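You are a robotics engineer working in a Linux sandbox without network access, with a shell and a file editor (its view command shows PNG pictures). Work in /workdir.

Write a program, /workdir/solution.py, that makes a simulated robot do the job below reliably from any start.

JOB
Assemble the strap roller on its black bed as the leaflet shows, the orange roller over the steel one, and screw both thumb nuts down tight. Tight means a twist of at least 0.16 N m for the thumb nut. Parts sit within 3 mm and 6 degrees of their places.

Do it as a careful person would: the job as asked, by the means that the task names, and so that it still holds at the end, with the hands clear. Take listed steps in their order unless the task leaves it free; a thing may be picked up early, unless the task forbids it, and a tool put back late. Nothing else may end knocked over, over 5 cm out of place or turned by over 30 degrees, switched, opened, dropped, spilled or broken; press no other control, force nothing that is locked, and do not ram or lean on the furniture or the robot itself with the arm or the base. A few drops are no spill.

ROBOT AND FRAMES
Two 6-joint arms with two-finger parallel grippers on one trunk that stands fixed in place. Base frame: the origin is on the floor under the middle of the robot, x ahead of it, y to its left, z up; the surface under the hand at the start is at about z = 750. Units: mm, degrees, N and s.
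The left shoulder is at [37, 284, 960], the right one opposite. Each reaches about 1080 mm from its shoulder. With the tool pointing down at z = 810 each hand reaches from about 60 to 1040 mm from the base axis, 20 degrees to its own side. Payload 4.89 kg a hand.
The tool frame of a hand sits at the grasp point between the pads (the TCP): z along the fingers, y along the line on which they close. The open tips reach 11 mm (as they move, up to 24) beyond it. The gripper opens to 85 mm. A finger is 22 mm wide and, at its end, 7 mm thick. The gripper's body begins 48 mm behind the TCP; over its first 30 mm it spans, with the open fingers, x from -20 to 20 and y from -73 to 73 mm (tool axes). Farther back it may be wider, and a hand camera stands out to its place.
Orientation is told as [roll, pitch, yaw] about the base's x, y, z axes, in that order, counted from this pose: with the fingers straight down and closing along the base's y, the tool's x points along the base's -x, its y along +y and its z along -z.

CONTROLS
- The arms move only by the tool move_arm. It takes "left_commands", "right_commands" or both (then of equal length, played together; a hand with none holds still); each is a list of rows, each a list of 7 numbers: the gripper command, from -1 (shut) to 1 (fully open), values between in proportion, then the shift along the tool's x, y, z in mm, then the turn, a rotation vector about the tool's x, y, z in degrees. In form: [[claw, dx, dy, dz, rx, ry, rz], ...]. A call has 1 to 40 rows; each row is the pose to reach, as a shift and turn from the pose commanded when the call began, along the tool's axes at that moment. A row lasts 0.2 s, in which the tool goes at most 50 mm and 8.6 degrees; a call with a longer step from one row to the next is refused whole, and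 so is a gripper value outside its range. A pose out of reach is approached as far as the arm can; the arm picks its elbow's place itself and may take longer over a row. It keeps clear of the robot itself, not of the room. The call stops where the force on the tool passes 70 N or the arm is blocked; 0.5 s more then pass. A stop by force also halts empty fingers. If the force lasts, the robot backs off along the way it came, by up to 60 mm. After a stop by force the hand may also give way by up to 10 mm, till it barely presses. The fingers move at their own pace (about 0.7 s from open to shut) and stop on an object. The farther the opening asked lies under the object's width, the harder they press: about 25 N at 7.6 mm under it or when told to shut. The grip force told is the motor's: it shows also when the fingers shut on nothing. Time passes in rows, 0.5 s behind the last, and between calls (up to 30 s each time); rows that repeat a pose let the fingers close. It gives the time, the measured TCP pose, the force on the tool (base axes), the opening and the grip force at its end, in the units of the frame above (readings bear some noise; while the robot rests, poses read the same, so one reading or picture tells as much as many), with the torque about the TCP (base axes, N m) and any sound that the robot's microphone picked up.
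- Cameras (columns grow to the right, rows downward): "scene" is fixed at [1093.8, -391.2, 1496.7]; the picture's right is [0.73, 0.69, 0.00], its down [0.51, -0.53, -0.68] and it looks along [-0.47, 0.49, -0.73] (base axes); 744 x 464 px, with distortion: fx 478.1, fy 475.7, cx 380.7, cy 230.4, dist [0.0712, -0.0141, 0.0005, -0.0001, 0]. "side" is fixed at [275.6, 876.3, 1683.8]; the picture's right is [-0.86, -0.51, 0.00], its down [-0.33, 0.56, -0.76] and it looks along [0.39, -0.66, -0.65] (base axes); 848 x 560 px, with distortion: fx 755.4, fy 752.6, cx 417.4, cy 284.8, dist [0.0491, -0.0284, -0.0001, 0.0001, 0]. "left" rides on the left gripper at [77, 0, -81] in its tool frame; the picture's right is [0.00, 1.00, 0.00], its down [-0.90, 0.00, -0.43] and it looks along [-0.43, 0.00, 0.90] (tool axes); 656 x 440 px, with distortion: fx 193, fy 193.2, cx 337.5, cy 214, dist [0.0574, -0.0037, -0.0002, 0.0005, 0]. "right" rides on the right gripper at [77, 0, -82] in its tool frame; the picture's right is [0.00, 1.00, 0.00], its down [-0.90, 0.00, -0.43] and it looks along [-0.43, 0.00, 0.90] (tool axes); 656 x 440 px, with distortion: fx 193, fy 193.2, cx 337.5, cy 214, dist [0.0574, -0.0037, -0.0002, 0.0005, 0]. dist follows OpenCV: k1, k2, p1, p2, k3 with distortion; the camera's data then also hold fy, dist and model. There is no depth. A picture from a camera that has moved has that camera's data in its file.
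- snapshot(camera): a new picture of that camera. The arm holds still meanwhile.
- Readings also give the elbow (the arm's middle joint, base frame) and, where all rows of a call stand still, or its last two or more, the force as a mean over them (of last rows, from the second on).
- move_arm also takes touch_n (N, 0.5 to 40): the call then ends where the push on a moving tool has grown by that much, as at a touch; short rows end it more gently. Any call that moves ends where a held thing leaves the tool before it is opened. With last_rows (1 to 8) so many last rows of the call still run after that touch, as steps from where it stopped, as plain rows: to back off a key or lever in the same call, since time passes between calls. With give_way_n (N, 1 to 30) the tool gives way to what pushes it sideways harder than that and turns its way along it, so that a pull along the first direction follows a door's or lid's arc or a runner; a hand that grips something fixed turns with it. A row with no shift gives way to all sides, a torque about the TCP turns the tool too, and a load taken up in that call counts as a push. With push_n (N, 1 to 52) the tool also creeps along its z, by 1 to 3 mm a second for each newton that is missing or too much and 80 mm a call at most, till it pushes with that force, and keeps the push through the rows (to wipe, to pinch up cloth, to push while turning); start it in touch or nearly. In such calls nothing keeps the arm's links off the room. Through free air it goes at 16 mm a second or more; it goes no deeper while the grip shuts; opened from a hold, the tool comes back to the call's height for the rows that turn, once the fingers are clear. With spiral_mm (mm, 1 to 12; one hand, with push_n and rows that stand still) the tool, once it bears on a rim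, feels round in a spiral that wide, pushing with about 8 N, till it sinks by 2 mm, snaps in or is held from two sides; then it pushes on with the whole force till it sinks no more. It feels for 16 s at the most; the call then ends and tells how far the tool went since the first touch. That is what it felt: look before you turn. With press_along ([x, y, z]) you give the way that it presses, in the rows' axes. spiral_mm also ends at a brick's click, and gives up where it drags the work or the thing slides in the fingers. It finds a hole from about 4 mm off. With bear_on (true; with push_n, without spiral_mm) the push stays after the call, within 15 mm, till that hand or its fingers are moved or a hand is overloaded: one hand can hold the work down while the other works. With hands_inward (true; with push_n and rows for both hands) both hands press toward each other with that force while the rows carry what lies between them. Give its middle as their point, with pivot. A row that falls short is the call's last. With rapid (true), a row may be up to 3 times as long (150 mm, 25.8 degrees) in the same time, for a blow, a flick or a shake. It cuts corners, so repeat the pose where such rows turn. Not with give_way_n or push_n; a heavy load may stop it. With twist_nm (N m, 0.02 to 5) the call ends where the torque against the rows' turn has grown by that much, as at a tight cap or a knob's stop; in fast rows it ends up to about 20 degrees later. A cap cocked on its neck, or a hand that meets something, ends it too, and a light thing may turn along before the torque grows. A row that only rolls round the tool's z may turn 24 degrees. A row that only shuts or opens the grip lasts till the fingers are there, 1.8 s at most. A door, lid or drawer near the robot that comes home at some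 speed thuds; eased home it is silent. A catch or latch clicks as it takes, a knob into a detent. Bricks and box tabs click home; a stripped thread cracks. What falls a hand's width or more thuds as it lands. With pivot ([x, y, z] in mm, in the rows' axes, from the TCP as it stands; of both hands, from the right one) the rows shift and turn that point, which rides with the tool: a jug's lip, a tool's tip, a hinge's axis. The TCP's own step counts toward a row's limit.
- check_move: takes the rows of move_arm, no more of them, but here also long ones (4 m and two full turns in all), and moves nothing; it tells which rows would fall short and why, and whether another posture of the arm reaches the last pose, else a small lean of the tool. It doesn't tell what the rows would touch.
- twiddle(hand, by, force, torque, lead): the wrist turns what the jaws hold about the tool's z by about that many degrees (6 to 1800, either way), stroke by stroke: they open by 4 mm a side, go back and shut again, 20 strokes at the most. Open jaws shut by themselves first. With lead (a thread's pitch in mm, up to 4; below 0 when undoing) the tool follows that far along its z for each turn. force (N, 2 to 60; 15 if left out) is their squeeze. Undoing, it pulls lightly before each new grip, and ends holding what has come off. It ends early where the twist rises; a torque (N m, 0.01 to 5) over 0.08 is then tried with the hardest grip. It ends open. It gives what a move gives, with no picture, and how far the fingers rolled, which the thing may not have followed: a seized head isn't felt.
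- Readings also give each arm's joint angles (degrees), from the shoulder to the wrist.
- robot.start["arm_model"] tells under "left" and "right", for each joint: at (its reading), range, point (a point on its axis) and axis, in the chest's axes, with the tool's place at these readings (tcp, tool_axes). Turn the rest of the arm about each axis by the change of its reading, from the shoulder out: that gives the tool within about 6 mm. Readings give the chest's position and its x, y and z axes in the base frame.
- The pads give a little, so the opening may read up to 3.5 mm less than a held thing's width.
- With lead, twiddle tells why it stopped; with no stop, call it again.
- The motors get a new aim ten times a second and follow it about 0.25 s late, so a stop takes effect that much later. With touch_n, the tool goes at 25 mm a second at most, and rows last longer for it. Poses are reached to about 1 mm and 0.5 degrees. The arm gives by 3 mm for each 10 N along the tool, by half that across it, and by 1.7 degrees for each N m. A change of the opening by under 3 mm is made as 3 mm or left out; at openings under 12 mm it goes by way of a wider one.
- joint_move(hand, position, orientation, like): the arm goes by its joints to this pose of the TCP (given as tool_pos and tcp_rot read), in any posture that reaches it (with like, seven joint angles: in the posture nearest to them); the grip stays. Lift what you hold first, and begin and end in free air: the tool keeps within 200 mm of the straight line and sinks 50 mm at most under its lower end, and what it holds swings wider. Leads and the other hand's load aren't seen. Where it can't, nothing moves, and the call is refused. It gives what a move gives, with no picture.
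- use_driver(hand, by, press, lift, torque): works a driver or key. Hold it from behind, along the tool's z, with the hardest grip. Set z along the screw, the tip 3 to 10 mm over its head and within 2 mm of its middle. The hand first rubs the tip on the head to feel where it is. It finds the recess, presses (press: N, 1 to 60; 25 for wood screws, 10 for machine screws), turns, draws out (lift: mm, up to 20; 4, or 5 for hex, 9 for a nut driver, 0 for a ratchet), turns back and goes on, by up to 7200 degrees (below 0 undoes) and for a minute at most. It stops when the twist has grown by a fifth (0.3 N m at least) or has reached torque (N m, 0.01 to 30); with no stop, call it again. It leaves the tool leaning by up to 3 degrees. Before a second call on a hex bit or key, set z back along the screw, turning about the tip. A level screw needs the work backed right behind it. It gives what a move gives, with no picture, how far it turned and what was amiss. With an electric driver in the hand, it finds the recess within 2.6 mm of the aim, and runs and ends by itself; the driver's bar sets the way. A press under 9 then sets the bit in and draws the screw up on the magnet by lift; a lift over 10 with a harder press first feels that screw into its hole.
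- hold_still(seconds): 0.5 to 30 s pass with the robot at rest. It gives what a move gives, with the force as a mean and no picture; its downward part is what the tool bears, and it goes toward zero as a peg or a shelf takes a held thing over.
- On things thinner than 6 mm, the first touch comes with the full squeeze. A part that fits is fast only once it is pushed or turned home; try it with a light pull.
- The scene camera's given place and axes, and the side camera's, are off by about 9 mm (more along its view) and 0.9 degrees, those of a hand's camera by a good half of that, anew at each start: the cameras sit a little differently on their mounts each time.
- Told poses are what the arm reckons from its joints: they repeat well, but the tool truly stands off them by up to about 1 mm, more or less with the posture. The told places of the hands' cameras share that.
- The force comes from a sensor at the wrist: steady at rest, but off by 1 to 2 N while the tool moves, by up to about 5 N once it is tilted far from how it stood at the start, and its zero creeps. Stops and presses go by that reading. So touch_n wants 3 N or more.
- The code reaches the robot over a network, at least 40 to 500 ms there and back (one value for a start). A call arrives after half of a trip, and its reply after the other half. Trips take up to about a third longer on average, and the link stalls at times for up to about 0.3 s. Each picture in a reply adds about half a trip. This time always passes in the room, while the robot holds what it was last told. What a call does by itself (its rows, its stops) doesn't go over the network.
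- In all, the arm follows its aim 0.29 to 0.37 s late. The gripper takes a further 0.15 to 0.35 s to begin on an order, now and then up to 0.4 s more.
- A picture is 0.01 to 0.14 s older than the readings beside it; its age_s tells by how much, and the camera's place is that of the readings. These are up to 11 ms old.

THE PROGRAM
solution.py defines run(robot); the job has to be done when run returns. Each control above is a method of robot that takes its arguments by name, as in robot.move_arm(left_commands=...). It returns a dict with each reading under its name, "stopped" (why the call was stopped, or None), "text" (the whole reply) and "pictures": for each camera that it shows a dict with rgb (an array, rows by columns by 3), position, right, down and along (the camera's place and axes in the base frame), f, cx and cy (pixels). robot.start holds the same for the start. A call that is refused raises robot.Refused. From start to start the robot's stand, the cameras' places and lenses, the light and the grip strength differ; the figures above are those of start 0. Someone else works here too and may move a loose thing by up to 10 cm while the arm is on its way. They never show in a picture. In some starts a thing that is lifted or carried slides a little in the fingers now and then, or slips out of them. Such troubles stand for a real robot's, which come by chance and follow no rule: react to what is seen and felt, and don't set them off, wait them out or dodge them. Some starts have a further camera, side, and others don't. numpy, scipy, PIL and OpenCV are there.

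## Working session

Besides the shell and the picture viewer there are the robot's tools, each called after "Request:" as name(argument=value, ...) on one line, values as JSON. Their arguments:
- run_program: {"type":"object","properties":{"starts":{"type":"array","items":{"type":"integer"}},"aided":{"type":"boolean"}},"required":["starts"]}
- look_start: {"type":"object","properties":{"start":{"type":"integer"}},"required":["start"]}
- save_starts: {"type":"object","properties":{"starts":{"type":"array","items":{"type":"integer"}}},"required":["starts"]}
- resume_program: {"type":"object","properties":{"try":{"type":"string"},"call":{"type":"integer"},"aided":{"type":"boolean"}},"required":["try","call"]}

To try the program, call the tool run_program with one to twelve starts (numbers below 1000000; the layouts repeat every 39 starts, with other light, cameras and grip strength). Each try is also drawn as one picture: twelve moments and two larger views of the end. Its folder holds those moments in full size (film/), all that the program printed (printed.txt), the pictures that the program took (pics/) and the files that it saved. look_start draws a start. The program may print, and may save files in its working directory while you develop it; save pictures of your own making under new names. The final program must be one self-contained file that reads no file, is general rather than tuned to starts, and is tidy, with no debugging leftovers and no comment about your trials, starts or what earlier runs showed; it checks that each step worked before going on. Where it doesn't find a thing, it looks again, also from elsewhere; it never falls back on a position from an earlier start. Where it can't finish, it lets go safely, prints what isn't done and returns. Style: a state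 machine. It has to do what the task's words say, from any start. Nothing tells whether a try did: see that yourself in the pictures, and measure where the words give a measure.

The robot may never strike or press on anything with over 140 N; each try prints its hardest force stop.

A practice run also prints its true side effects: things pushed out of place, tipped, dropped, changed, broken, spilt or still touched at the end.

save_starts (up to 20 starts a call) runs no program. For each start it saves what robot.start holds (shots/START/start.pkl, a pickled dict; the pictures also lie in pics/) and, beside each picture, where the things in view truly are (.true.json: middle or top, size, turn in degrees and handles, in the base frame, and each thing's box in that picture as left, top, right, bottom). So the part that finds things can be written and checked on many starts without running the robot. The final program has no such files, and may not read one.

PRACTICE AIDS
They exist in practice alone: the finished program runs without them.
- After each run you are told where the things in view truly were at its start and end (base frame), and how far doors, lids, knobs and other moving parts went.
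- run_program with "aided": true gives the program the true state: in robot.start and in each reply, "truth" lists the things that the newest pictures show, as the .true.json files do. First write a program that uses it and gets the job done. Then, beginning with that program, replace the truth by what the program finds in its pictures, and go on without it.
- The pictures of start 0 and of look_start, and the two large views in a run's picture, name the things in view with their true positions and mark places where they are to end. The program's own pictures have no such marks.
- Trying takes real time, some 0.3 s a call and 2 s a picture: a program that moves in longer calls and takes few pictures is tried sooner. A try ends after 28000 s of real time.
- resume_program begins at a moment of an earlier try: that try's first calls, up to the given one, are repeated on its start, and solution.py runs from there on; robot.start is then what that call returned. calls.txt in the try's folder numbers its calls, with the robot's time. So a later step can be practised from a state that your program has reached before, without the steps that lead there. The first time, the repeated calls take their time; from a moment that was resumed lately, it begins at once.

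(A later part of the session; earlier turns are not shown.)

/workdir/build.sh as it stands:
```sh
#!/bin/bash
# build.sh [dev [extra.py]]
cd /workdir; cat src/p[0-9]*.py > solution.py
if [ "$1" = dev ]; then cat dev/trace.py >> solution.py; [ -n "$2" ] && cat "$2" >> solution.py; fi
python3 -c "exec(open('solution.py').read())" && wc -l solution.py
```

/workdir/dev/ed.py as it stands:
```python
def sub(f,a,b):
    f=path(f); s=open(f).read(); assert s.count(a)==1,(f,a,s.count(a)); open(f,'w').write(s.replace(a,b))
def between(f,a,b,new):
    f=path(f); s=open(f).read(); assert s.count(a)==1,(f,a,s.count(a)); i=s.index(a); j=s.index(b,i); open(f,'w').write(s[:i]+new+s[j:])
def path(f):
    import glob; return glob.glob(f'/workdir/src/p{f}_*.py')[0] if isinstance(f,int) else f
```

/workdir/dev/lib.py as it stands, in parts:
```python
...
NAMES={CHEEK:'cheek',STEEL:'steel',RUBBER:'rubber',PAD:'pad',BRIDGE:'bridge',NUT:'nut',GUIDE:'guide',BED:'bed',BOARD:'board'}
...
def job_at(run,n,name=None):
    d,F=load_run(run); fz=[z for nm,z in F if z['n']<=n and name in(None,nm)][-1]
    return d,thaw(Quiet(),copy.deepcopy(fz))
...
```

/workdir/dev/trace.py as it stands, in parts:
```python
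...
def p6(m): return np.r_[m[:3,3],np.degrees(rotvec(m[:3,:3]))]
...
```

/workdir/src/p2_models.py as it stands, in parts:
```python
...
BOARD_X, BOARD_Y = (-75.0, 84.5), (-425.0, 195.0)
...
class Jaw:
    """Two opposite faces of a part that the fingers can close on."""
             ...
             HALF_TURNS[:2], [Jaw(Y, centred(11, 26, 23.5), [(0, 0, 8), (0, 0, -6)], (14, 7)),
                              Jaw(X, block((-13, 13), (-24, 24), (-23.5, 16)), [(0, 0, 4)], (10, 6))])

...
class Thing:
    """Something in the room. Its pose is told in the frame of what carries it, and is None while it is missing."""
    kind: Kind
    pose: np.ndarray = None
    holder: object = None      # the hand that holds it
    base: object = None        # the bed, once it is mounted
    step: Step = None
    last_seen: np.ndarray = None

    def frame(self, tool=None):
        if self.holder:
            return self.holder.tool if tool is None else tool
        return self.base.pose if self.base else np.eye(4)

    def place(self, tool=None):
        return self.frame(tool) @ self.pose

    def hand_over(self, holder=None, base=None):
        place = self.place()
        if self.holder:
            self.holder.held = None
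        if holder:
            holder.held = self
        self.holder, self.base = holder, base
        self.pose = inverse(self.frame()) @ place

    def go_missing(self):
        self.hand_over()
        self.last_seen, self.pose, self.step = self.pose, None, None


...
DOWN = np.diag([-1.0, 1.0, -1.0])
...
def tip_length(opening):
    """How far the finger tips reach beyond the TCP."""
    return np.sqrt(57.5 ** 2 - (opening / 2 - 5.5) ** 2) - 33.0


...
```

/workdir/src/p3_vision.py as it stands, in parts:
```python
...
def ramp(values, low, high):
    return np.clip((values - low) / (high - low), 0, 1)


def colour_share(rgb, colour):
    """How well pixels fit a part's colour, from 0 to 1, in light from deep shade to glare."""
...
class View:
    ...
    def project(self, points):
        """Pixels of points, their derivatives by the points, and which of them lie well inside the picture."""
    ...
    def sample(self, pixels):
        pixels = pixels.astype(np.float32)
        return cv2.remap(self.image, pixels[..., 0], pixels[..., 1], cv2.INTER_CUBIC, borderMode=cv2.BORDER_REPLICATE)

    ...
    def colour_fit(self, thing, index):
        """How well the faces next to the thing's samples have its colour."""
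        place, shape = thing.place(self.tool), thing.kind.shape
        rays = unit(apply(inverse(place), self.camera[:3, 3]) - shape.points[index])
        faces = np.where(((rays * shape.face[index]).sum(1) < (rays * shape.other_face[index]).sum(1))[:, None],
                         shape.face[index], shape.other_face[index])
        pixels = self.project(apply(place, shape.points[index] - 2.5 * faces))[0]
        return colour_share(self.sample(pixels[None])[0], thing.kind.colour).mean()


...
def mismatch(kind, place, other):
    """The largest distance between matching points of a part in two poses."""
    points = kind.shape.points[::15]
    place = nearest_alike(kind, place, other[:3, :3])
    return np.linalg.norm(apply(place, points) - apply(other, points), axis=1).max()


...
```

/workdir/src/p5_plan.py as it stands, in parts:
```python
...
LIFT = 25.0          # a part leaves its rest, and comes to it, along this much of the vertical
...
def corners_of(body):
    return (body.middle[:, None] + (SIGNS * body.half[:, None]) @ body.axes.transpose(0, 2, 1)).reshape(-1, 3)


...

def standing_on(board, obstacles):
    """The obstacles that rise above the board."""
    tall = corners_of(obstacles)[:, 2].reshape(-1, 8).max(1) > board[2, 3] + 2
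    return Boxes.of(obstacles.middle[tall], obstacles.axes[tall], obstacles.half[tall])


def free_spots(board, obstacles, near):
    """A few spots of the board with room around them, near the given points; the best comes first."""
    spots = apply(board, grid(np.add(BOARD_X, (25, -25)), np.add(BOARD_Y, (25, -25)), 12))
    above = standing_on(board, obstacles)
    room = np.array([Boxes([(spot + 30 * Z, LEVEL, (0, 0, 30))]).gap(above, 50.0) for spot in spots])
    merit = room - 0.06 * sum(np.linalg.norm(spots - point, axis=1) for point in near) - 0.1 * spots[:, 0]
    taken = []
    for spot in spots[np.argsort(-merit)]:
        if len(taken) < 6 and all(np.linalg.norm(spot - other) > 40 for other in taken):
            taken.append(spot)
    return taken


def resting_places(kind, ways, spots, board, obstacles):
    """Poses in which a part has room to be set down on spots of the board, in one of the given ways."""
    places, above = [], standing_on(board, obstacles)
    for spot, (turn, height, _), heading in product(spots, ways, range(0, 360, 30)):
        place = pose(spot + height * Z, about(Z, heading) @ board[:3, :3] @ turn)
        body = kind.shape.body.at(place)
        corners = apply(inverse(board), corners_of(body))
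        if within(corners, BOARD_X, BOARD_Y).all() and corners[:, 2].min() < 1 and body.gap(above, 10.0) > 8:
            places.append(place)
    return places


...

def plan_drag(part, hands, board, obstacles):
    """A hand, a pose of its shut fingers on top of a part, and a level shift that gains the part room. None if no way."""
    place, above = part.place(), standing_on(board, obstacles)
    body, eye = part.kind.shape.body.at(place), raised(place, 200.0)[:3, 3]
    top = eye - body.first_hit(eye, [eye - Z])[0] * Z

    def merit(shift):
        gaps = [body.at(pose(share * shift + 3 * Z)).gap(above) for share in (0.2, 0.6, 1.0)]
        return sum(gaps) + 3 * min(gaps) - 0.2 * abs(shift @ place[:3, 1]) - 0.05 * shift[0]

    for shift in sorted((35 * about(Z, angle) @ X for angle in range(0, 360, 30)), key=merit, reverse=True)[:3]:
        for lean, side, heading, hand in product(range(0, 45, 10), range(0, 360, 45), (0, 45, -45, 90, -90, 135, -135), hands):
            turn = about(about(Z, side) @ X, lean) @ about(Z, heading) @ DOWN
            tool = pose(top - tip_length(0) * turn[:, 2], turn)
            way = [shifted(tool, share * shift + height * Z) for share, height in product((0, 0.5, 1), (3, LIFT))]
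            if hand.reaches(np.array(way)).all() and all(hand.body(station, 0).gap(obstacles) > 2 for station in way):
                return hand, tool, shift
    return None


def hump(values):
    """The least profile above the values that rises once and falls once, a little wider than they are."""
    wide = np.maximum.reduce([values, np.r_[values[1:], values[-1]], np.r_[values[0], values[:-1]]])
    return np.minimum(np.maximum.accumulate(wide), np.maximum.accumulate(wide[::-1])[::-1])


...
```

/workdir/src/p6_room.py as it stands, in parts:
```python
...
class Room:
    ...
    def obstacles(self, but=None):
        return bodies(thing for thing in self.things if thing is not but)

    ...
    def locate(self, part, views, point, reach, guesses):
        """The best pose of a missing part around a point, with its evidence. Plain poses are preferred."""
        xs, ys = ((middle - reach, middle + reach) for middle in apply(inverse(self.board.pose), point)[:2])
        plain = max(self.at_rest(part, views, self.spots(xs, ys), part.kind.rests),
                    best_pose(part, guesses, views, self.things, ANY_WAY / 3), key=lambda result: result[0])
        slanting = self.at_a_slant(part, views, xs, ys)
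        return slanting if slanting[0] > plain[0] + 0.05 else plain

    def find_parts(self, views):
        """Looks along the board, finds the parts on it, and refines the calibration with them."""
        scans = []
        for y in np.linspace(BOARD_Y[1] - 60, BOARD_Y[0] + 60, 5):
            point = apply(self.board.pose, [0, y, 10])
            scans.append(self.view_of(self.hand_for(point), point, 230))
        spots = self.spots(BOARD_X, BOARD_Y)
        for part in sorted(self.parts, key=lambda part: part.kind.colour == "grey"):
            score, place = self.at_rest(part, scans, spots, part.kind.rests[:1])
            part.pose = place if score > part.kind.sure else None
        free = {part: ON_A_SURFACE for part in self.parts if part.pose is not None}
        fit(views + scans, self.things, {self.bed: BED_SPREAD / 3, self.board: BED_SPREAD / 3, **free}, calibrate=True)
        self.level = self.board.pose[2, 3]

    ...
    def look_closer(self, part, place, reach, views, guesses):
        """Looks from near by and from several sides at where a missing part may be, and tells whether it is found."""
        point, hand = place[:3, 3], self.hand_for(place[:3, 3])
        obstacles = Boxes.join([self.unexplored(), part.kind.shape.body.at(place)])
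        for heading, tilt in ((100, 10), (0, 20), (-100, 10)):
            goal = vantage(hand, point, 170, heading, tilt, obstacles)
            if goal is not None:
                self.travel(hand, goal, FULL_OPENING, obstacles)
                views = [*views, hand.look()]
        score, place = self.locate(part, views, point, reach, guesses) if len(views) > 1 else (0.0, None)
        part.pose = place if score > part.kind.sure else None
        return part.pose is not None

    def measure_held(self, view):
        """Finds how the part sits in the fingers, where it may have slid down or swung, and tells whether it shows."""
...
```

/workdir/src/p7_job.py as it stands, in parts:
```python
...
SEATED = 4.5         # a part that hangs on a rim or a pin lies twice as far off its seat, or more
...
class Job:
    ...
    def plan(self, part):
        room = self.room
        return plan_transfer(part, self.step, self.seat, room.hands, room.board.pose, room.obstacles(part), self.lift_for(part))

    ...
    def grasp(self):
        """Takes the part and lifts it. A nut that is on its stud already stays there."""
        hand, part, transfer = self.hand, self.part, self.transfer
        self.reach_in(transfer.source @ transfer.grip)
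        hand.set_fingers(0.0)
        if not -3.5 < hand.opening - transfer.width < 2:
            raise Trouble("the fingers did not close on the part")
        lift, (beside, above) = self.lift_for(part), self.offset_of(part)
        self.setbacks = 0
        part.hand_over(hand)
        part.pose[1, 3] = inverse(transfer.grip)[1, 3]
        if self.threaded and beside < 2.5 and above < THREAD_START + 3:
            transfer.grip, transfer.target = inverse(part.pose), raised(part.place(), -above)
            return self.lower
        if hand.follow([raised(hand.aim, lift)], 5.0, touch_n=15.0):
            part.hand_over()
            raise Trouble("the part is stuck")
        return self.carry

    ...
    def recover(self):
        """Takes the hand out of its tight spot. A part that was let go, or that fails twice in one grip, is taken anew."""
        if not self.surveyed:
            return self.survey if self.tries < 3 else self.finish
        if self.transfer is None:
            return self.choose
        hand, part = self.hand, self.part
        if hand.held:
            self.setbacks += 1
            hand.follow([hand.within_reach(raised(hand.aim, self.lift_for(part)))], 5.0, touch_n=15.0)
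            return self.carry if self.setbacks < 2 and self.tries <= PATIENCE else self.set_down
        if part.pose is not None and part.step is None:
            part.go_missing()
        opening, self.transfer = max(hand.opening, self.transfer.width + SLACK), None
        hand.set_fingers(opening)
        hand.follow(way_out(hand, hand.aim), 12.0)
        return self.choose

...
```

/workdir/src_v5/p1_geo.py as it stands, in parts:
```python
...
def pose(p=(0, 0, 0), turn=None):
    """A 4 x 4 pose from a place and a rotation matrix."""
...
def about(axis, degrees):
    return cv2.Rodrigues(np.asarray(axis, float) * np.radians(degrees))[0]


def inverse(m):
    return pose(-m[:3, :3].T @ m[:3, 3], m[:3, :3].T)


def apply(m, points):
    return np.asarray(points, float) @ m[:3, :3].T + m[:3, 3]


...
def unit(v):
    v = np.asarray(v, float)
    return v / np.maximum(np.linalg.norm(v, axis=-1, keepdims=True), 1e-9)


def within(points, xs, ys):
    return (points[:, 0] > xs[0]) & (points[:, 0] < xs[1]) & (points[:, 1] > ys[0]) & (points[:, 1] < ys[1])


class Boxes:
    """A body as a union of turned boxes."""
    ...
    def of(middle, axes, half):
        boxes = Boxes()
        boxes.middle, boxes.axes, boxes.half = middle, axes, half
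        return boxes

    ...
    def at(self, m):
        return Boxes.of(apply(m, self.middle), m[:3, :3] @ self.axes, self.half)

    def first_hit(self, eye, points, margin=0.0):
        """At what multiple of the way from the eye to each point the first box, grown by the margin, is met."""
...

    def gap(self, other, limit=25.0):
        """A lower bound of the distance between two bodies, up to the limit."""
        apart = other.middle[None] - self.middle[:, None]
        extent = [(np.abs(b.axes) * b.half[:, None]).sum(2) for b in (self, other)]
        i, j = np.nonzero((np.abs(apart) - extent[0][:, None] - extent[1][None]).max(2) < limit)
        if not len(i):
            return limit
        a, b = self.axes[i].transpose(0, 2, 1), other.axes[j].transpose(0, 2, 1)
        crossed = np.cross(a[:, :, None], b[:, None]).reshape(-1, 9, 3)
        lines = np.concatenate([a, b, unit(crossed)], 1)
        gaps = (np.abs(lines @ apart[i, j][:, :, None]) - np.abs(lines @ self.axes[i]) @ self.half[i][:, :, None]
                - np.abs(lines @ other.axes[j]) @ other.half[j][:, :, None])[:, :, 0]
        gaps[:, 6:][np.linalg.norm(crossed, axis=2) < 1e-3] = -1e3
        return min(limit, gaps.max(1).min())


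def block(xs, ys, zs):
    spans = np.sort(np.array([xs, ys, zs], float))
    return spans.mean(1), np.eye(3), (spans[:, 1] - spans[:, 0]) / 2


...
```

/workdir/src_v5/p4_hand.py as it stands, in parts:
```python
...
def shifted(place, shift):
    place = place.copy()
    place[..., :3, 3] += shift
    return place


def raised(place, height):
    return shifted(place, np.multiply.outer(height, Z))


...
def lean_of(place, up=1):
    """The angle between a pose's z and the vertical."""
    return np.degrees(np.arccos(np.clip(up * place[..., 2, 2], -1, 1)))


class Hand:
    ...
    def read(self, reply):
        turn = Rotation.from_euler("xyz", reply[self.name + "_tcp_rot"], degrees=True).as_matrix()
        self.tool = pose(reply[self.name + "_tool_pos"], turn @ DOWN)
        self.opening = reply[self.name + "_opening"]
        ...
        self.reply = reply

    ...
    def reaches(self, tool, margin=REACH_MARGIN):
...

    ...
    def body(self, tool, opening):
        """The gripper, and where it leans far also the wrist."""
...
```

View /workdir/v/a.png

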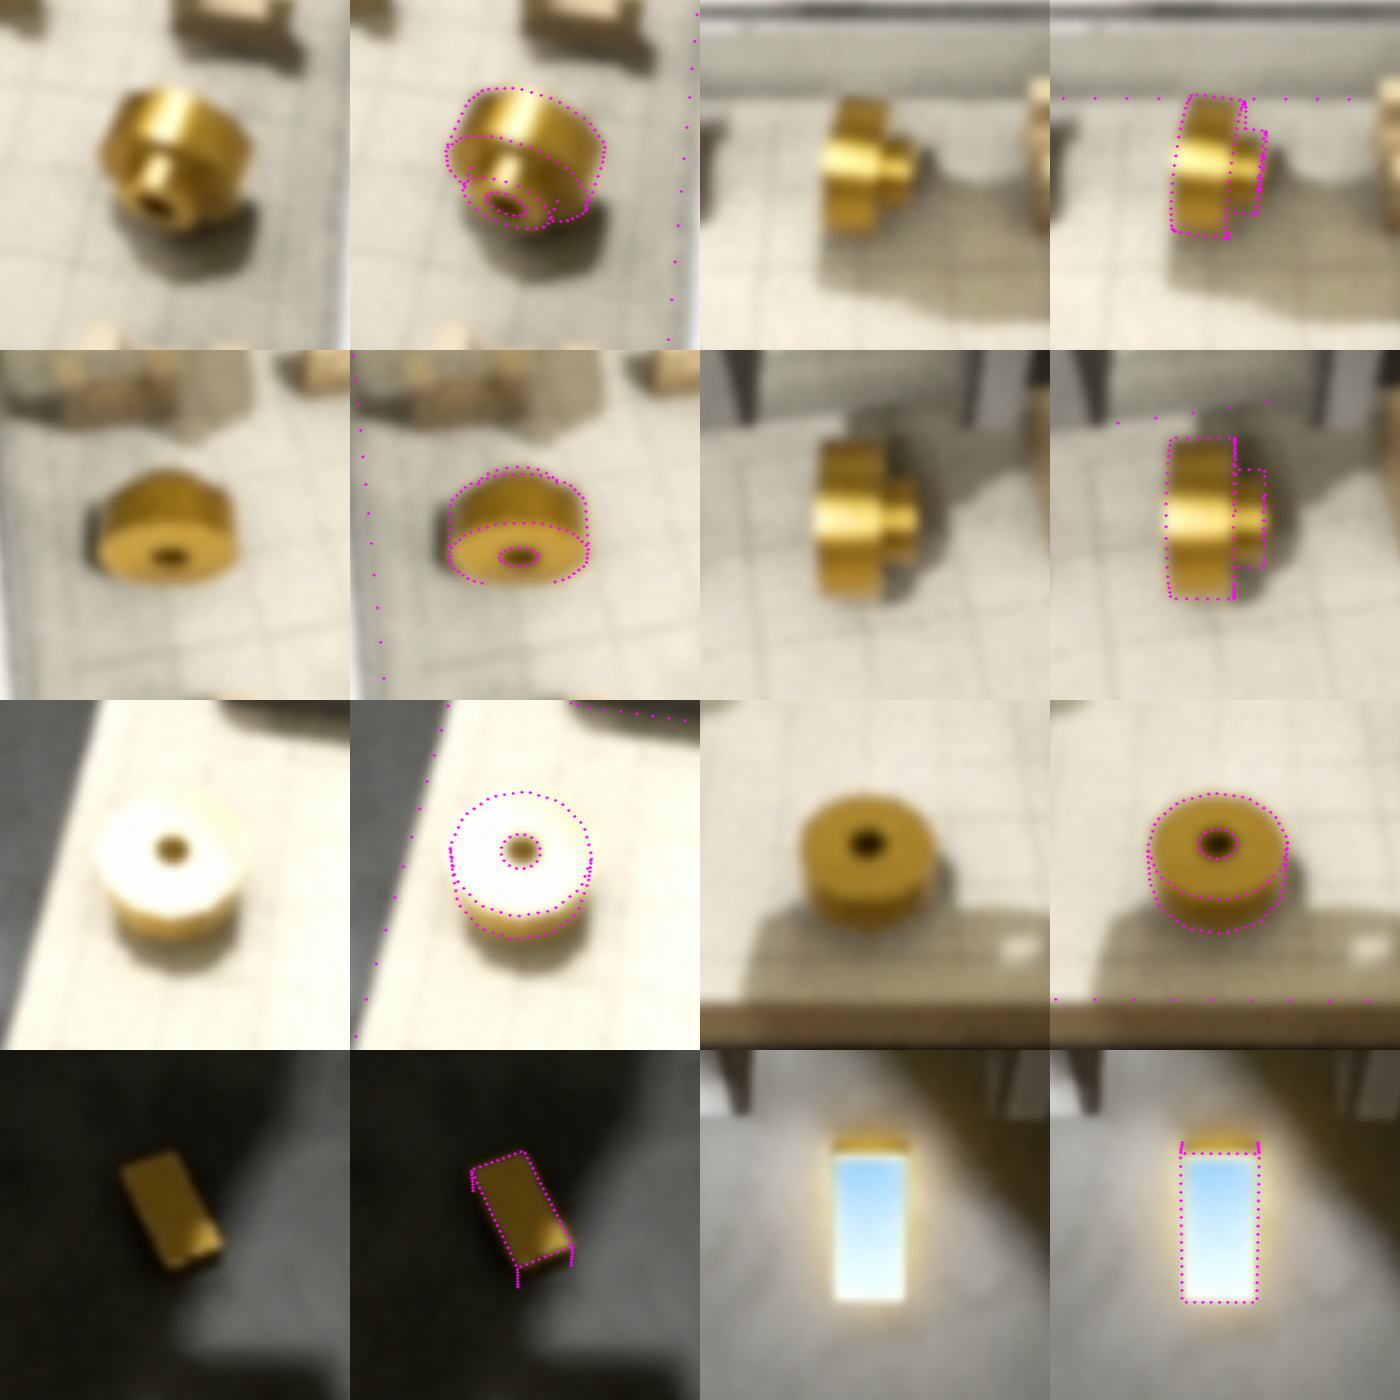

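```bash
cd /workdir && cat > /tmp/e.py <<'E'
exec(open('dev/ed.py').read())
sub(1,'''    def gap(self, other''','''    def distance(self, points):
        """How far each point is from the body; 0 inside it."""
        local = (points - self.middle[:, None]) @ self.axes
        return np.linalg.norm(np.maximum(np.abs(local) - self.half[:, None], 0), axis=2).min(0, initial=np.inf)

    def gap(self, other''')
sub(2,"""    last_seen: np.ndarray = None
""","""    last_seen: np.ndarray = None
    vouched: bool = False      # it was missed in one picture and then found in its place, so no picture rules it out
""")
sub(2,"self.holder, self.base = holder, base","self.holder, self.base, self.vouched = holder, base, False")
sub(2,"""Jaw(X, block((-13, 13), (-24, 24), (-23.5, 16)), [(0, 0, 4)], (10, 6))])""","""Jaw(X, block((-13, 13), (-24, 24), (-23.5, 16)), [(0, 0, 4)], (10, 6)),
                              *(Jaw(Z, block((-13, 13), (11 * s, 26 * s), (-23.5, 23.5))) for s in (1, -1))])""")
sub(3,'''        """How well the faces next to the thing's samples have its colour."""''','''        """How well the faces next to the thing's samples have its colour. Glare may hide any colour."""''')
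sub(3,'''        pixels = self.project(apply(place, shape.points[index] - 2.5 * faces))[0]
        return colour_share(self.sample(pixels[None])[0], thing.kind.colour).mean()
''','''        rgb = self.sample(self.project(apply(place, shape.points[index] - 2.5 * faces))[0][None])[0]
        return np.maximum(colour_share(rgb, thing.kind.colour), 0.4 * ramp(rgb.max(1), 240, 250)).mean()
''')
between(5,"def standing_on(","def free_spots(",'''def rising_above(level, obstacles):
    tall = corners_of(obstacles)[:, 2].reshape(-1, 8).max(1) > level + 2
    return Boxes.of(obstacles.middle[tall], obstacles.axes[tall], obstacles.half[tall])


''')
s=open(path(5)).read().replace("above = standing_on(board, obstacles)","above = rising_above(board[2, 3], obstacles)").replace("[], standing_on(board, obstacles)","[], rising_above(board[2, 3], obstacles)"); open(path(5),'w').write(s)
between(5,"def plan_drag(","def hump(",'''def roomy_shifts(part, board, obstacles):
    """Level shifts that gain a part room and do not take it over the board's edge; the best comes first."""
    points, middle = apply(part.place(), 0.9 * part.kind.shape.points[::4]), part.place()[:3, 3]
    around = rising_above(points[:, 2].min() + 2, obstacles)

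    def merit(shift):
        stations = np.linspace(0 * shift, shift, 2 + int(np.linalg.norm(shift) / 8))
        rooms = around.distance((points + stations[:, None]).reshape(-1, 3)).reshape(len(stations), -1)
        on_board = within(apply(inverse(board), middle + np.outer((0, 1), shift + 10 * unit(shift))), BOARD_X, BOARD_Y)
        clashes = (rooms == 0).sum(1)
        return (np.minimum(rooms[-1], 35).mean() - 0.04 * np.linalg.norm(shift) - 0.01 * shift[0]
                - 3 * (clashes.max() - clashes[0]) - 20 * (on_board[0] and not on_board[1]))

    shifts = [length * about(Z, angle) @ X for length, angle in product((25, 50, 100, 150), range(0, 360, 15))]
    return sorted(shifts, key=merit, reverse=True)


def plan_drag(part, hands, board, obstacles):
    """A hand, a pose of its shut fingers on top of a part, and a shift that gains the part room. None if no way."""
    eye = raised(part.place(), 200.0)[:3, 3]
    top = eye - part.kind.shape.body.at(part.place()).first_hit(eye, [eye - Z])[0] * Z
    for shift, lean in product(roomy_shifts(part, board, obstacles)[:6], range(0, 45, 10)):
        sides = range(0, 360 if lean else 1, 45)
        for aside, side, heading, hand in product((0 * X, X, -X, Y, -Y), sides, (0, 45, -45, 90, -90, 135, -135), hands):
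            turn = about(about(Z, side) @ X, lean) @ about(Z, heading) @ DOWN
            tool = pose(top + 6 * aside - tip_length(0) * turn[:, 2], turn)
            way = [shifted(tool, share * shift + height * Z) for height, share in product((3, LIFT), np.linspace(0, 1, 6))]
            if hand.reaches(np.array(way)).all() and all(hand.body(station, 0).gap(obstacles, 5.0) > 2 for station in way):
                return hand, tool, shift
    return None


''')
sub(6,"""            part.pose = place
        else:
            part.go_missing()
""","""            part.pose = place
        elif not part.vouched:
            part.go_missing()
""")
sub(6,"""if part.pose is not None and part.step is None
""","""if part.pose is not None and part.step is None and not part.vouched
""")
sub(6,'''        score, place = self.locate(part, views, point, reach, guesses) if len(views) > 1 else (0.0, None)
        part.pose = place if score > part.kind.sure else None
        return part.pose is not None
''','''        score, place = self.locate(part, views, point, reach, guesses) if len(views) > 1 else (0.0, None)
        if score > part.kind.sure:
            part.pose, part.vouched = place, part.last_seen is not None and mismatch(part.kind, place, part.last_seen) < 4
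        return part.pose is not None
''')
sub(7,"if self.threaded and beside < 2.5 and","if self.threaded and beside < SEATED and")
E
python3 /tmp/e.py && ./build.sh && cat > dev/t33.py <<'E'
exec(open('dev/lib.py').read())
for spec in sys.argv[1:]:
    run,n=spec.split(':'); d,job=job_at(run,int(n),'drag'); rm=job.room; part=job.part; B=rm.board.pose
    print(spec,NAMES[part.kind],p6(inverse(B)@part.pose))
    for it in range(4):
        if job.plan(part): break
        t=time.time(); r=plan_drag(part,rm.hands,B,rm.obstacles(part))
        print('   drag',r and (r[0].name,round(lean_of(r[1],-1)),r[2]),f'{time.time()-t:.1f}s')
        if not r: break
        part.pose=shifted(part.pose,r[2])
E
timeout 550 python3 dev/t33.py 21_25:390 21_23:359 21_27:516 21_26:399 20_12:379 20_15:337 20_15:384 20_15:405 20_14:187
```

```text
2009 solution.py
21_25:390 pad [ -37.21 -185.28    6.89  -68.69   69.68   68.6 ]
  PLAN none right pressure pad
   drag ('right', 0, array([12.94, 48.3 ,  0.  ])) 0.8s
  PLAN right pressure pad right w11.0 cost 23.6 lean 45 45 seat=False target [ 810.58  245.25  788.33    0.03    0.03 -120.05] 4.8s
21_23:359 bridge [ 71.57 -12.07   5.99  -0.01   0.01  -0.97]
  PLAN none bridge bar
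   drag ('left', 0, array([ -6.47, -24.15,   0.  ])) 1.9s
  PLAN none bridge bar
   drag ('left', 10, array([ -6.47, -24.15,   0.  ])) 0.5s
  PLAN none bridge bar
   drag ('left', 10, array([ -0., -25.,   0.])) 0.5s
  PLAN none bridge bar
   drag ('left', 10, array([ 0., 25.,  0.])) 0.5s
21_27:516 guide [-100.99 -127.07  -10.81   69.52   69.18  -69.4 ]
  PLAN strap guide right w47.0 cost 23.2 lean 0 0 seat=False target [807.81  18.71 787.26  46.77  80.97 -46.75] 6.0s
21_26:399 nut [  66.23 -264.11   14.2    11.23  121.71  121.89]
  PLAN none right thumb nut
   drag ('right', 0, array([-43.3,  25. ,   0. ])) 0.2s
  PLAN right thumb nut left w29.0 cost 21.8 lean 37 52 seat=False target [709.83 -80.7  783.11  -0.04  -0.01 -29.99] 10.9s
20_12:379 bridge [  82.86 -151.02   38.38  158.72    0.35  -84.29]
  PLAN bridge bar left w12.0 cost 29.3 lean 34 40 seat=False target [808.26 244.55 786.39  26.13  45.22 -56.02] 0.3s
20_15:337 bridge [  71.66 -125.31   35.06  166.66   -0.35  -67.12]
  PLAN bridge bar left w12.0 cost 31.3 lean 46 40 seat=False target [758.48 244.85 787.48  26.17  45.21 -56.  ] 0.4s
20_15:384 bridge [ -34.87 -170.82   18.07  -13.73  -90.18   -5.88]
  PLAN bridge bar right w12.0 cost 26.9 lean 5 40 seat=False target [758.36 -31.15 787.24 -51.75  29.96 111.03] 0.5s
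20_15:405 bridge [ -90.79 -165.22  -18.28   -0.04    0.15  176.6 ]
  PLAN none bridge bar
   drag ('left', 0, array([-50.,   0.,   0.])) 0.4s
  PLAN bridge bar left w24.0 cost 3.1 lean 0 0 seat=True target [772.14 104.33 896.29 179.98  -0.19  -0.02] 0.7s
20_14:187 bridge [  85.67 -209.06   33.21    1.9    57.96    2.74]
  PLAN bridge bar right w12.0 cost 32.6 lean 32 40 seat=False target [807.83 -80.76 786.88 -51.78  29.91 111.02] 0.6s
```

```bash
cd /workdir && cat > /tmp/e.py <<'E'
exec(open('dev/ed.py').read())
between(5,"def plan_drag(","def hump(",'''def plan_drag(part, hands, board, obstacles):
    """A hand, a pose of its shut fingers on top of a part, and a shift that gains the part room. None if no way."""
    place, shape = part.place(), part.kind.shape
    for shift, lean, ahead in product(roomy_shifts(part, board, obstacles)[:6], range(0, 45, 10), (0, 0.85)):
        front = shape.points[np.argmax(shape.points @ place[:3, :3].T @ shift)]
        eye = apply(place, ahead * front * (np.abs(front) > 40)) + 200 * Z
        top = eye - shape.body.at(place).first_hit(eye, [eye - Z]).clip(0, 200)[0] * Z
        sides = range(0, 360 if lean else 1, 45)
        for aside, side, heading, hand in product((0 * X, X, -X, Y, -Y), sides, (0, 45, -45, 90, -90, 135, -135), hands):
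            turn = about(about(Z, side) @ X, lean) @ about(Z, heading) @ DOWN
            tool = pose(top + 6 * aside - tip_length(0) * turn[:, 2], turn)
            way = [shifted(tool, share * shift + height * Z) for height, share in product((3, LIFT), np.linspace(0, 1, 6))]
            if hand.reaches(np.array(way)).all() and all(hand.body(station, 0).gap(obstacles, 5.0) > 2 for station in way):
                return hand, tool, shift
    return None


''')
E
python3 /tmp/e.py && ./build.sh && timeout 550 python3 dev/t33.py 21_23:359 21_23:372 21_23:385 21_23:424; cat > /tmp/t.py <<'E'
exec(open('dev/lib.py').read())
d,job=job_at('21_23',359,'drag'); rm=job.room; part=job.part; B=rm.board.pose
print(np.array(roomy_shifts(part,B,rm.obstacles(part))[:8]))
E
python3 /tmp/t.py
```

```text
2011 solution.py
21_23:359 bridge [ 71.57 -12.07   5.99  -0.01   0.01  -0.97]
  PLAN none bridge bar
   drag ('left', 20, array([  0., 150.,   0.])) 1.0s
  PLAN bridge bar left w24.0 cost 18.6 lean 0 0 seat=False target [757.97 244.98 779.82  -0.01   0.12  60.  ] 6.4s
21_23:372 bridge [ 71.75 -46.66   6.17  -0.02  -0.    -0.53]
  PLAN none bridge bar
   drag ('left', 0, array([-12.94, -48.3 ,   0.  ])) 0.5s
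  PLAN none bridge bar
   drag ('left', 0, array([ 0., 25.,  0.])) 0.5s
  PLAN none bridge bar
   drag ('left', 0, array([ -0., -25.,   0.])) 0.5s
  PLAN none bridge bar
   drag ('left', 0, array([ 0., 25.,  0.])) 0.5s
21_23:385 bridge [ 71.31 -81.47   6.07  -0.03   0.    -0.65]
  PLAN none bridge bar
   drag ('left', 0, array([-12.5 , -21.65,   0.  ])) 0.4s
  PLAN none bridge bar
   drag ('left', 0, array([ 0., 25.,  0.])) 0.4s
  PLAN none bridge bar
   drag ('left', 0, array([ -0., -25.,   0.])) 0.4s
  PLAN none bridge bar
   drag ('left', 0, array([ 0., 25.,  0.])) 0.4s
21_23:424 bridge [  59.71 -107.93    6.01   -0.33    0.13  178.46]
  PLAN none bridge bar
   drag ('left', 0, array([ 0., 25.,  0.])) 0.4s
  PLAN none bridge bar
   drag ('left', 0, array([ -0., -25.,   0.])) 0.4s
  PLAN none bridge bar
   drag ('left', 0, array([ 0., 25.,  0.])) 0.5s
  PLAN none bridge bar
   drag ('left', 0, array([ -0., -25.,   0.])) 0.4s
[[  0.   150.     0.  ]
 [-12.94 -48.3    0.  ]
 [ -6.47 -24.15   0.  ]
 [-12.5  -21.65   0.  ]
 [ -0.   -25.     0.  ]
 [ -0.   -50.     0.  ]
 [ -6.47  24.15   0.  ]
 [  0.    25.     0.  ]]
```

```bash
cd /workdir && cat > /tmp/e.py <<'E'
exec(open('dev/ed.py').read())
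sub(5,"(25, 50, 100, 150)","(30, 60, 100, 150, 200, 250)")
sub(5,"- 0.04 * np.linalg.norm(shift)","- 0.025 * np.linalg.norm(shift)")
sub(5,"front = shape.points[np.argmax(shape.points @ place[:3, :3].T @ shift)]\n        eye = apply(place, ahead * front * (np.abs(front) > 40)) + 200 * Z","eye = apply(place, ahead * np.sign(place[:3, 1] @ shift) * shape.points[:, 1].max() * Y) + 200 * Z")
E
python3 /tmp/e.py && ./build.sh && timeout 550 python3 dev/t33.py 21_23:359 21_23:372 21_23:385 21_23:424 21_25:390 21_26:399 20_15:405
```

```text
2010 solution.py
21_23:359 bridge [ 71.57 -12.07   5.99  -0.01   0.01  -0.97]
  PLAN none bridge bar
   drag ('left', 20, array([  0., 150.,   0.])) 1.8s
  PLAN bridge bar left w24.0 cost 18.6 lean 0 0 seat=False target [757.97 244.98 779.82  -0.01   0.12  60.  ] 8.4s
21_23:372 bridge [ 71.75 -46.66   6.17  -0.02  -0.    -0.53]
  PLAN none bridge bar
   drag ('left', 10, array([  0., 200.,   0.])) 1.8s
  PLAN bridge bar left w24.0 cost 4.0 lean 0 0 seat=True target [772.2  105.3  895.78 179.98  -0.39  -0.02] 0.9s
21_23:385 bridge [ 71.31 -81.47   6.07  -0.03   0.    -0.65]
  PLAN none bridge bar
   drag ('left', 0, array([  0., 250.,   0.])) 1.4s
  PLAN bridge bar left w24.0 cost 3.3 lean 0 0 seat=True target [772.2  105.3  895.78 179.98  -0.39  -0.02] 0.7s
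21_23:424 bridge [  59.71 -107.93    6.01   -0.33    0.13  178.46]
  PLAN none bridge bar
   drag ('left', 0, array([ 0., 30.,  0.])) 1.3s
  PLAN none bridge bar
   drag ('left', 0, array([ -0., -30.,   0.])) 1.3s
  PLAN none bridge bar
   drag ('left', 0, array([ 0., 30.,  0.])) 1.5s
  PLAN none bridge bar
   drag ('left', 0, array([ -0., -30.,   0.])) 1.1s
21_25:390 pad [ -37.21 -185.28    6.89  -68.69   69.68   68.6 ]
  PLAN none right pressure pad
   drag ('right', 0, array([30.  , 51.96,  0.  ])) 0.4s
  PLAN right pressure pad right w11.0 cost 23.6 lean 45 45 seat=False target [810.58 245.25 788.33  -0.02   0.03  59.95] 6.0s
21_26:399 nut [  66.23 -264.11   14.2    11.23  121.71  121.89]
  PLAN none right thumb nut
   drag ('right', 0, array([-51.96,  30.  ,   0.  ])) 0.8s
  PLAN right thumb nut right w29.0 cost 26.0 lean 0 0 seat=False target [ 709.84 -188.7   789.19   69.27   69.25   69.32] 29.7s
20_15:405 bridge [ -90.79 -165.22  -18.28   -0.04    0.15  176.6 ]
  PLAN none bridge bar
   drag ('left', 0, array([-30.,   0.,   0.])) 1.3s
  PLAN bridge bar left w24.0 cost 3.1 lean 0 0 seat=True target [772.14 104.33 896.29 179.98  -0.19  -0.02] 0.9s
```

```bash
cd /workdir && ./build.sh dev
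```

```text
2113 solution.py
```

Request:
run_program(starts=[28,29,30,31,32,33,34,35,36,37,38,39])

```text
start 28: the program ran to its end; ended at 1158 s after 436 calls; force stops 0; side effects: none; picture: runs/022_start28/film.png
truly, at the start (base frame, mm): slotted cheek middle [855.0, 255.0, 811.0], turned 90.0 degrees; brass pressure pad middle [773.0, 255.0, 788.0], turned -90.0 degrees; slotted cheek middle [855.0, -27.0, 811.0], turned 0.0 degrees; brass pressure pad middle [773.0, -22.0, 788.0], turned -90.0 degrees; steel roller middle [867.0, -130.0, 793.0], turned -166.0 degrees; rubber roller middle [807.0, -130.0, 793.0], turned -166.0 degrees; bridge bar middle [755.0, -140.0, 788.0], turned -90.0 degrees; strap guide middle [780.0, -275.0, 797.0], turned 0.0 degrees; thumb nut middle [867.0, -225.0, 782.0], turned -90.0 degrees; thumb nut middle [867.0, -285.0, 782.0], turned -90.0 degrees; roller bed middle [810.0, 105.0, 846.0], turned -90.0 degrees
truly, at the end (base frame, mm): slotted cheek middle [823.0, 159.0, 836.0], turned 90.0 degrees; brass pressure pad middle [823.0, 149.0, 876.0], turned -90.0 degrees; slotted cheek middle [821.0, 51.0, 836.0], turned -90.0 degrees; brass pressure pad middle [822.0, 63.0, 876.0], turned -90.0 degrees; steel roller middle [822.0, 104.0, 825.0], turned 155.0 degrees; rubber roller middle [822.0, 105.0, 855.0], turned 153.0 degrees; bridge bar middle [822.0, 104.0, 896.0], turned -90.0 degrees; strap guide middle [779.0, 105.0, 823.0], turned -90.0 degrees; thumb nut middle [822.0, 166.0, 911.0], turned -63.0 degrees; thumb nut middle [822.0, 44.0, 911.0], turned 172.0 degrees

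start 29: the program ran to its end; ended at 891 s after 335 calls; force stops 0; side effects: none; picture: runs/022_start29/film.png
truly, at the start (base frame, mm): slotted cheek middle [905.0, 155.0, 811.0], turned 90.0 degrees; brass pressure pad middle [823.0, 155.0, 788.0], turned -90.0 degrees; slotted cheek middle [905.0, -127.0, 811.0], turned 0.0 degrees; brass pressure pad middle [823.0, -122.0, 788.0], turned -90.0 degrees; steel roller middle [917.0, -230.0, 793.0], turned -166.0 degrees; rubber roller middle [857.0, -230.0, 793.0], turned -166.0 degrees; bridge bar middle [805.0, -240.0, 788.0], turned -90.0 degrees; strap guide middle [830.0, -375.0, 797.0], turned 0.0 degrees; thumb nut middle [917.0, -325.0, 782.0], turned -90.0 degrees; thumb nut middle [917.0, -385.0, 782.0], turned -90.0 degrees; cream project board middle [957.0, -110.0, 774.0], turned -90.0 degrees; roller bed middle [860.0, 5.0, 846.0], turned -90.0 degrees
truly, at the end (base frame, mm): slotted cheek middle [873.0, 58.0, 836.0], turned 89.0 degrees; brass pressure pad middle [873.0, 48.0, 876.0], turned -91.0 degrees; slotted cheek middle [872.0, -49.0, 836.0], turned -91.0 degrees; brass pressure pad middle [872.0, -39.0, 876.0], turned -91.0 degrees; steel roller middle [872.0, 5.0, 825.0], turned 177.0 degrees; rubber roller middle [873.0, 4.0, 855.0], turned 178.0 degrees; bridge bar middle [873.0, 4.0, 896.0], turned -90.0 degrees; strap guide middle [831.0, 5.0, 822.0], turned 90.0 degrees; thumb nut middle [873.0, 66.0, 911.0], turned -46.0 degrees; thumb nut middle [872.0, -56.0, 911.0], turned -43.0 degrees

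start 30: the simulator could not run this start; take another

start 31: the program ran to its end; ended at 884 s after 352 calls; force stops 0; side effects: none; picture: runs/022_start31/film.png
truly, at the start (base frame, mm): slotted cheek middle [805.0, 255.0, 811.0], turned 90.0 degrees; brass pressure pad middle [723.0, 255.0, 788.0], turned -90.0 degrees; slotted cheek middle [805.0, -27.0, 811.0], turned 0.0 degrees; brass pressure pad middle [723.0, -22.0, 788.0], turned -90.0 degrees; steel roller middle [817.0, -130.0, 793.0], turned -166.0 degrees; rubber roller middle [757.0, -130.0, 793.0], turned -166.0 degrees; bridge bar middle [705.0, -140.0, 788.0], turned -90.0 degrees; strap guide middle [730.0, -275.0, 797.0], turned 0.0 degrees; thumb nut middle [817.0, -225.0, 782.0], turned -90.0 degrees; thumb nut middle [817.0, -285.0, 782.0], turned -90.0 degrees; roller bed middle [760.0, 105.0, 846.0], turned -90.0 degrees; cream project board middle [857.0, -10.0, 774.0], turned -90.0 degrees; narrow cloth offcut middle [865.0, 321.0, 751.0], its own corners [[795.0, 375.0, 751.0], [849.0, 272.0, 752.0], [932.0, 301.0, 750.0], [934.0, 355.0, 762.0]], 100% lying open
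truly, at the end (base frame, mm): slotted cheek middle [772.0, 159.0, 836.0], turned 90.0 degrees; brass pressure pad middle [773.0, 148.0, 876.0], turned -90.0 degrees; slotted cheek middle [772.0, 51.0, 836.0], turned -90.0 degrees; brass pressure pad middle [773.0, 61.0, 876.0], turned -90.0 degrees; steel roller middle [773.0, 105.0, 825.0], turned 180.0 degrees; rubber roller middle [773.0, 105.0, 855.0], turned 164.0 degrees; bridge bar middle [773.0, 105.0, 896.0], turned -90.0 degrees; strap guide middle [730.0, 105.0, 823.0], turned -90.0 degrees; thumb nut middle [773.0, 166.0, 911.0], turned -65.0 degrees; thumb nut middle [772.0, 44.0, 911.0], turned -38.0 degrees

start 32: the simulator could not run this start; take another

start 33: the program ran to its end; ended at 943 s after 355 calls; force stops 0; side effects: none; picture: runs/022_start33/film.png
truly, at the start (base frame, mm): slotted cheek middle [905.0, 155.0, 811.0], turned 90.0 degrees; brass pressure pad middle [823.0, 155.0, 788.0], turned -90.0 degrees; slotted cheek middle [905.0, -127.0, 811.0], turned 0.0 degrees; brass pressure pad middle [823.0, -122.0, 788.0], turned -90.0 degrees; steel roller middle [917.0, -230.0, 793.0], turned -166.0 degrees; rubber roller middle [857.0, -230.0, 793.0], turned -166.0 degrees; bridge bar middle [805.0, -240.0, 788.0], turned -90.0 degrees; strap guide middle [830.0, -375.0, 797.0], turned 0.0 degrees; thumb nut middle [917.0, -325.0, 782.0], turned -90.0 degrees; thumb nut middle [917.0, -385.0, 782.0], turned -90.0 degrees; roller bed middle [860.0, 5.0, 846.0], turned -90.0 degrees; cream project board middle [957.0, -110.0, 774.0], turned -90.0 degrees
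truly, at the end (base frame, mm): slotted cheek middle [872.0, 59.0, 836.0], turned 90.0 degrees; brass pressure pad middle [873.0, 48.0, 876.0], turned -90.0 degrees; slotted cheek middle [872.0, -49.0, 836.0], turned -90.0 degrees; steel roller middle [872.0, 4.0, 825.0], turned 166.0 degrees; rubber roller middle [873.0, 4.0, 855.0], turned 169.0 degrees; bridge bar middle [873.0, 4.0, 896.0], turned -90.0 degrees; strap guide middle [830.0, 5.0, 823.0], turned 90.0 degrees; thumb nut middle [873.0, 66.0, 911.0], turned -47.0 degrees; thumb nut middle [873.0, -56.0, 911.0], turned -36.0 degrees

start 34: the program ran to its end; ended at 892 s after 345 calls; force stops 0; side effects: none; picture: runs/022_start34/film.png
truly, at the start (base frame, mm): slotted cheek middle [855.0, 205.0, 811.0], turned 90.0 degrees; brass pressure pad middle [773.0, 205.0, 788.0], turned -90.0 degrees; slotted cheek middle [855.0, -77.0, 811.0], turned 0.0 degrees; brass pressure pad middle [773.0, -72.0, 788.0], turned -90.0 degrees; steel roller middle [867.0, -180.0, 793.0], turned -166.0 degrees; rubber roller middle [807.0, -180.0, 793.0], turned -166.0 degrees; bridge bar middle [755.0, -190.0, 788.0], turned -90.0 degrees; strap guide middle [780.0, -325.0, 797.0], turned 0.0 degrees; thumb nut middle [867.0, -275.0, 782.0], turned -90.0 degrees; thumb nut middle [867.0, -335.0, 782.0], turned -90.0 degrees
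truly, at the end (base frame, mm): slotted cheek middle [822.0, 109.0, 836.0], turned 91.0 degrees; brass pressure pad middle [822.0, 98.0, 876.0], turned -89.0 degrees; slotted cheek middle [822.0, 1.0, 836.0], turned -90.0 degrees; brass pressure pad middle [821.0, 12.0, 876.0], turned -91.0 degrees; steel roller middle [822.0, 54.0, 825.0], turned 180.0 degrees; rubber roller middle [822.0, 55.0, 855.0], turned 0.0 degrees; bridge bar middle [821.0, 55.0, 896.0], turned -90.0 degrees; strap guide middle [780.0, 55.0, 823.0], turned 89.0 degrees; thumb nut middle [822.0, 116.0, 911.0], turned -77.0 degrees; thumb nut middle [821.0, -6.0, 911.0], turned -37.0 degrees

start 35: the simulator could not run this start; take another

start 36: the program ran to its end; ended at 1044 s after 359 calls; force stops 0; side effects: none; picture: runs/022_start36/film.png
truly, at the start (base frame, mm): slotted cheek middle [855.0, 205.0, 811.0], turned 90.0 degrees; brass pressure pad middle [773.0, 205.0, 788.0], turned -90.0 degrees; slotted cheek middle [855.0, -77.0, 811.0], turned 0.0 degrees; brass pressure pad middle [773.0, -72.0, 788.0], turned -90.0 degrees; steel roller middle [867.0, -180.0, 793.0], turned -166.0 degrees; rubber roller middle [807.0, -180.0, 793.0], turned -166.0 degrees; bridge bar middle [755.0, -190.0, 788.0], turned -90.0 degrees; strap guide middle [780.0, -325.0, 797.0], turned 0.0 degrees; thumb nut middle [867.0, -275.0, 782.0], turned -90.0 degrees; thumb nut middle [867.0, -335.0, 782.0], turned -90.0 degrees; roller bed middle [810.0, 55.0, 846.0], turned -90.0 degrees
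truly, at the end (base frame, mm): slotted cheek middle [823.0, 109.0, 836.0], turned 91.0 degrees; brass pressure pad middle [823.0, 97.0, 876.0], turned -89.0 degrees; slotted cheek middle [823.0, 1.0, 836.0], turned -90.0 degrees; brass pressure pad middle [823.0, 13.0, 876.0], turned -90.0 degrees; steel roller middle [823.0, 55.0, 825.0], turned 180.0 degrees; rubber roller middle [823.0, 55.0, 855.0], turned 170.0 degrees; bridge bar middle [823.0, 54.0, 896.0], turned -90.0 degrees; strap guide middle [780.0, 55.0, 823.0], turned 90.0 degrees; thumb nut middle [823.0, 116.0, 911.0], turned -113.0 degrees; thumb nut middle [823.0, -6.0, 911.0], turned -37.0 degrees

start 37: the program ran to its end; ended at 980 s after 373 calls; force stops 0; side effects: none; picture: runs/022_start37/film.png
truly, at the start (base frame, mm): slotted cheek middle [805.0, 255.0, 811.0], turned 90.0 degrees; brass pressure pad middle [723.0, 255.0, 788.0], turned -90.0 degrees; slotted cheek middle [805.0, -27.0, 811.0], turned 0.0 degrees; brass pressure pad middle [723.0, -22.0, 788.0], turned -90.0 degrees; steel roller middle [817.0, -130.0, 793.0], turned -166.0 degrees; rubber roller middle [757.0, -130.0, 793.0], turned -166.0 degrees; bridge bar middle [705.0, -140.0, 788.0], turned -90.0 degrees; strap guide middle [730.0, -275.0, 797.0], turned 0.0 degrees; thumb nut middle [817.0, -225.0, 782.0], turned -90.0 degrees; thumb nut middle [817.0, -285.0, 782.0], turned -90.0 degrees; roller bed middle [760.0, 105.0, 846.0], turned -90.0 degrees; slanted cloth offcut middle [939.0, -273.0, 751.0], its own corners [[932.0, -206.0, 753.0], [906.0, -311.0, 753.0], [1006.0, -314.0, 752.0], [972.0, -232.0, 750.0]], 100% lying open; cream project board middle [857.0,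 -10.0, 774.0], turned -90.0 degrees; leaflet middle [937.0, 30.0, 932.0], turned -90.0 degrees; paper snip middle [1026.0, -298.0, 752.0], its own corners [[1018.0, -299.0, 752.0], [1020.0, -305.0, 753.0], [1033.0, -299.0, 753.0], [1033.0, -292.0, 752.0]], 100% lying open
truly, at the end (base frame, mm): slotted cheek middle [772.0, 159.0, 836.0], turned 90.0 degrees; brass pressure pad middle [772.0, 149.0, 876.0], turned -90.0 degrees; slotted cheek middle [771.0, 51.0, 836.0], turned -90.0 degrees; brass pressure pad middle [772.0, 62.0, 876.0], turned -90.0 degrees; steel roller middle [772.0, 104.0, 825.0], turned 180.0 degrees; rubber roller middle [772.0, 105.0, 855.0], turned 172.0 degrees; bridge bar middle [773.0, 104.0, 896.0], turned -90.0 degrees; strap guide middle [730.0, 105.0, 823.0], turned -90.0 degrees; thumb nut middle [772.0, 166.0, 911.0], turned -73.0 degrees; thumb nut middle [772.0, 44.0, 911.0], turned -39.0 degrees

start 38: the program ran to its end; ended at 852 s after 331 calls; force stops 0; side effects: none; picture: runs/022_start38/film.png
truly, at the start (base frame, mm): slotted cheek middle [805.0, 255.0, 811.0], turned 90.0 degrees; brass pressure pad middle [723.0, 255.0, 788.0], turned -90.0 degrees; slotted cheek middle [805.0, -27.0, 811.0], turned 0.0 degrees; brass pressure pad middle [723.0, -22.0, 788.0], turned -90.0 degrees; steel roller middle [817.0, -130.0, 793.0], turned -166.0 degrees; rubber roller middle [757.0, -130.0, 793.0], turned -166.0 degrees; bridge bar middle [705.0, -140.0, 788.0], turned -90.0 degrees; strap guide middle [730.0, -275.0, 797.0], turned 0.0 degrees; thumb nut middle [817.0, -225.0, 782.0], turned -90.0 degrees; thumb nut middle [817.0, -285.0, 782.0], turned -90.0 degrees; roller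 bed middle [760.0, 105.0, 846.0], turned -90.0 degrees; narrow cloth offcut middle [865.0, 321.0, 751.0], its own corners [[795.0, 375.0, 751.0], [849.0, 272.0, 752.0], [932.0, 301.0, 750.0], [934.0, 355.0, 762.0]], 100% lying open; cream project board middle [857.0, -10.0, 774.0], turned -90.0 degrees; leaflet middle [937.0, 30.0, 932.0], turned -90.0 degrees; curl of ravelled yarn middle [903.0, 346.0, 755.0], its own corners [[904.0, 359.0, 753.0], [890.0, 346.0, 751.0], [899.0, 336.0, 755.0], [921.0, 344.0, 760.0]], 100% lying open; frayed cloth sliver middle [910.0, 368.0, 756.0], its own corners [[897.0, 381.0, 751.0], [916.0, 349.0, 761.0], [918.0, 355.0, 761.0], [906.0, 379.0, 754.0]], 100% lying open
truly, at the end (base frame, mm): slotted cheek middle [772.0, 159.0, 836.0], turned 90.0 degrees; brass pressure pad middle [773.0, 148.0, 876.0], turned -90.0 degrees; slotted cheek middle [773.0, 51.0, 836.0], turned -90.0 degrees; brass pressure pad middle [773.0, 62.0, 876.0], turned -90.0 degrees; steel roller middle [773.0, 105.0, 825.0], turned 180.0 degrees; rubber roller middle [773.0, 105.0, 855.0], turned 172.0 degrees; bridge bar middle [773.0, 104.0, 896.0], turned -90.0 degrees; strap guide middle [731.0, 105.0, 823.0], turned -90.0 degrees; thumb nut middle [772.0, 166.0, 911.0], turned -103.0 degrees; thumb nut middle [772.0, 44.0, 911.0], turned -84.0 degrees

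start 39: the simulator could not run this start; take another
```

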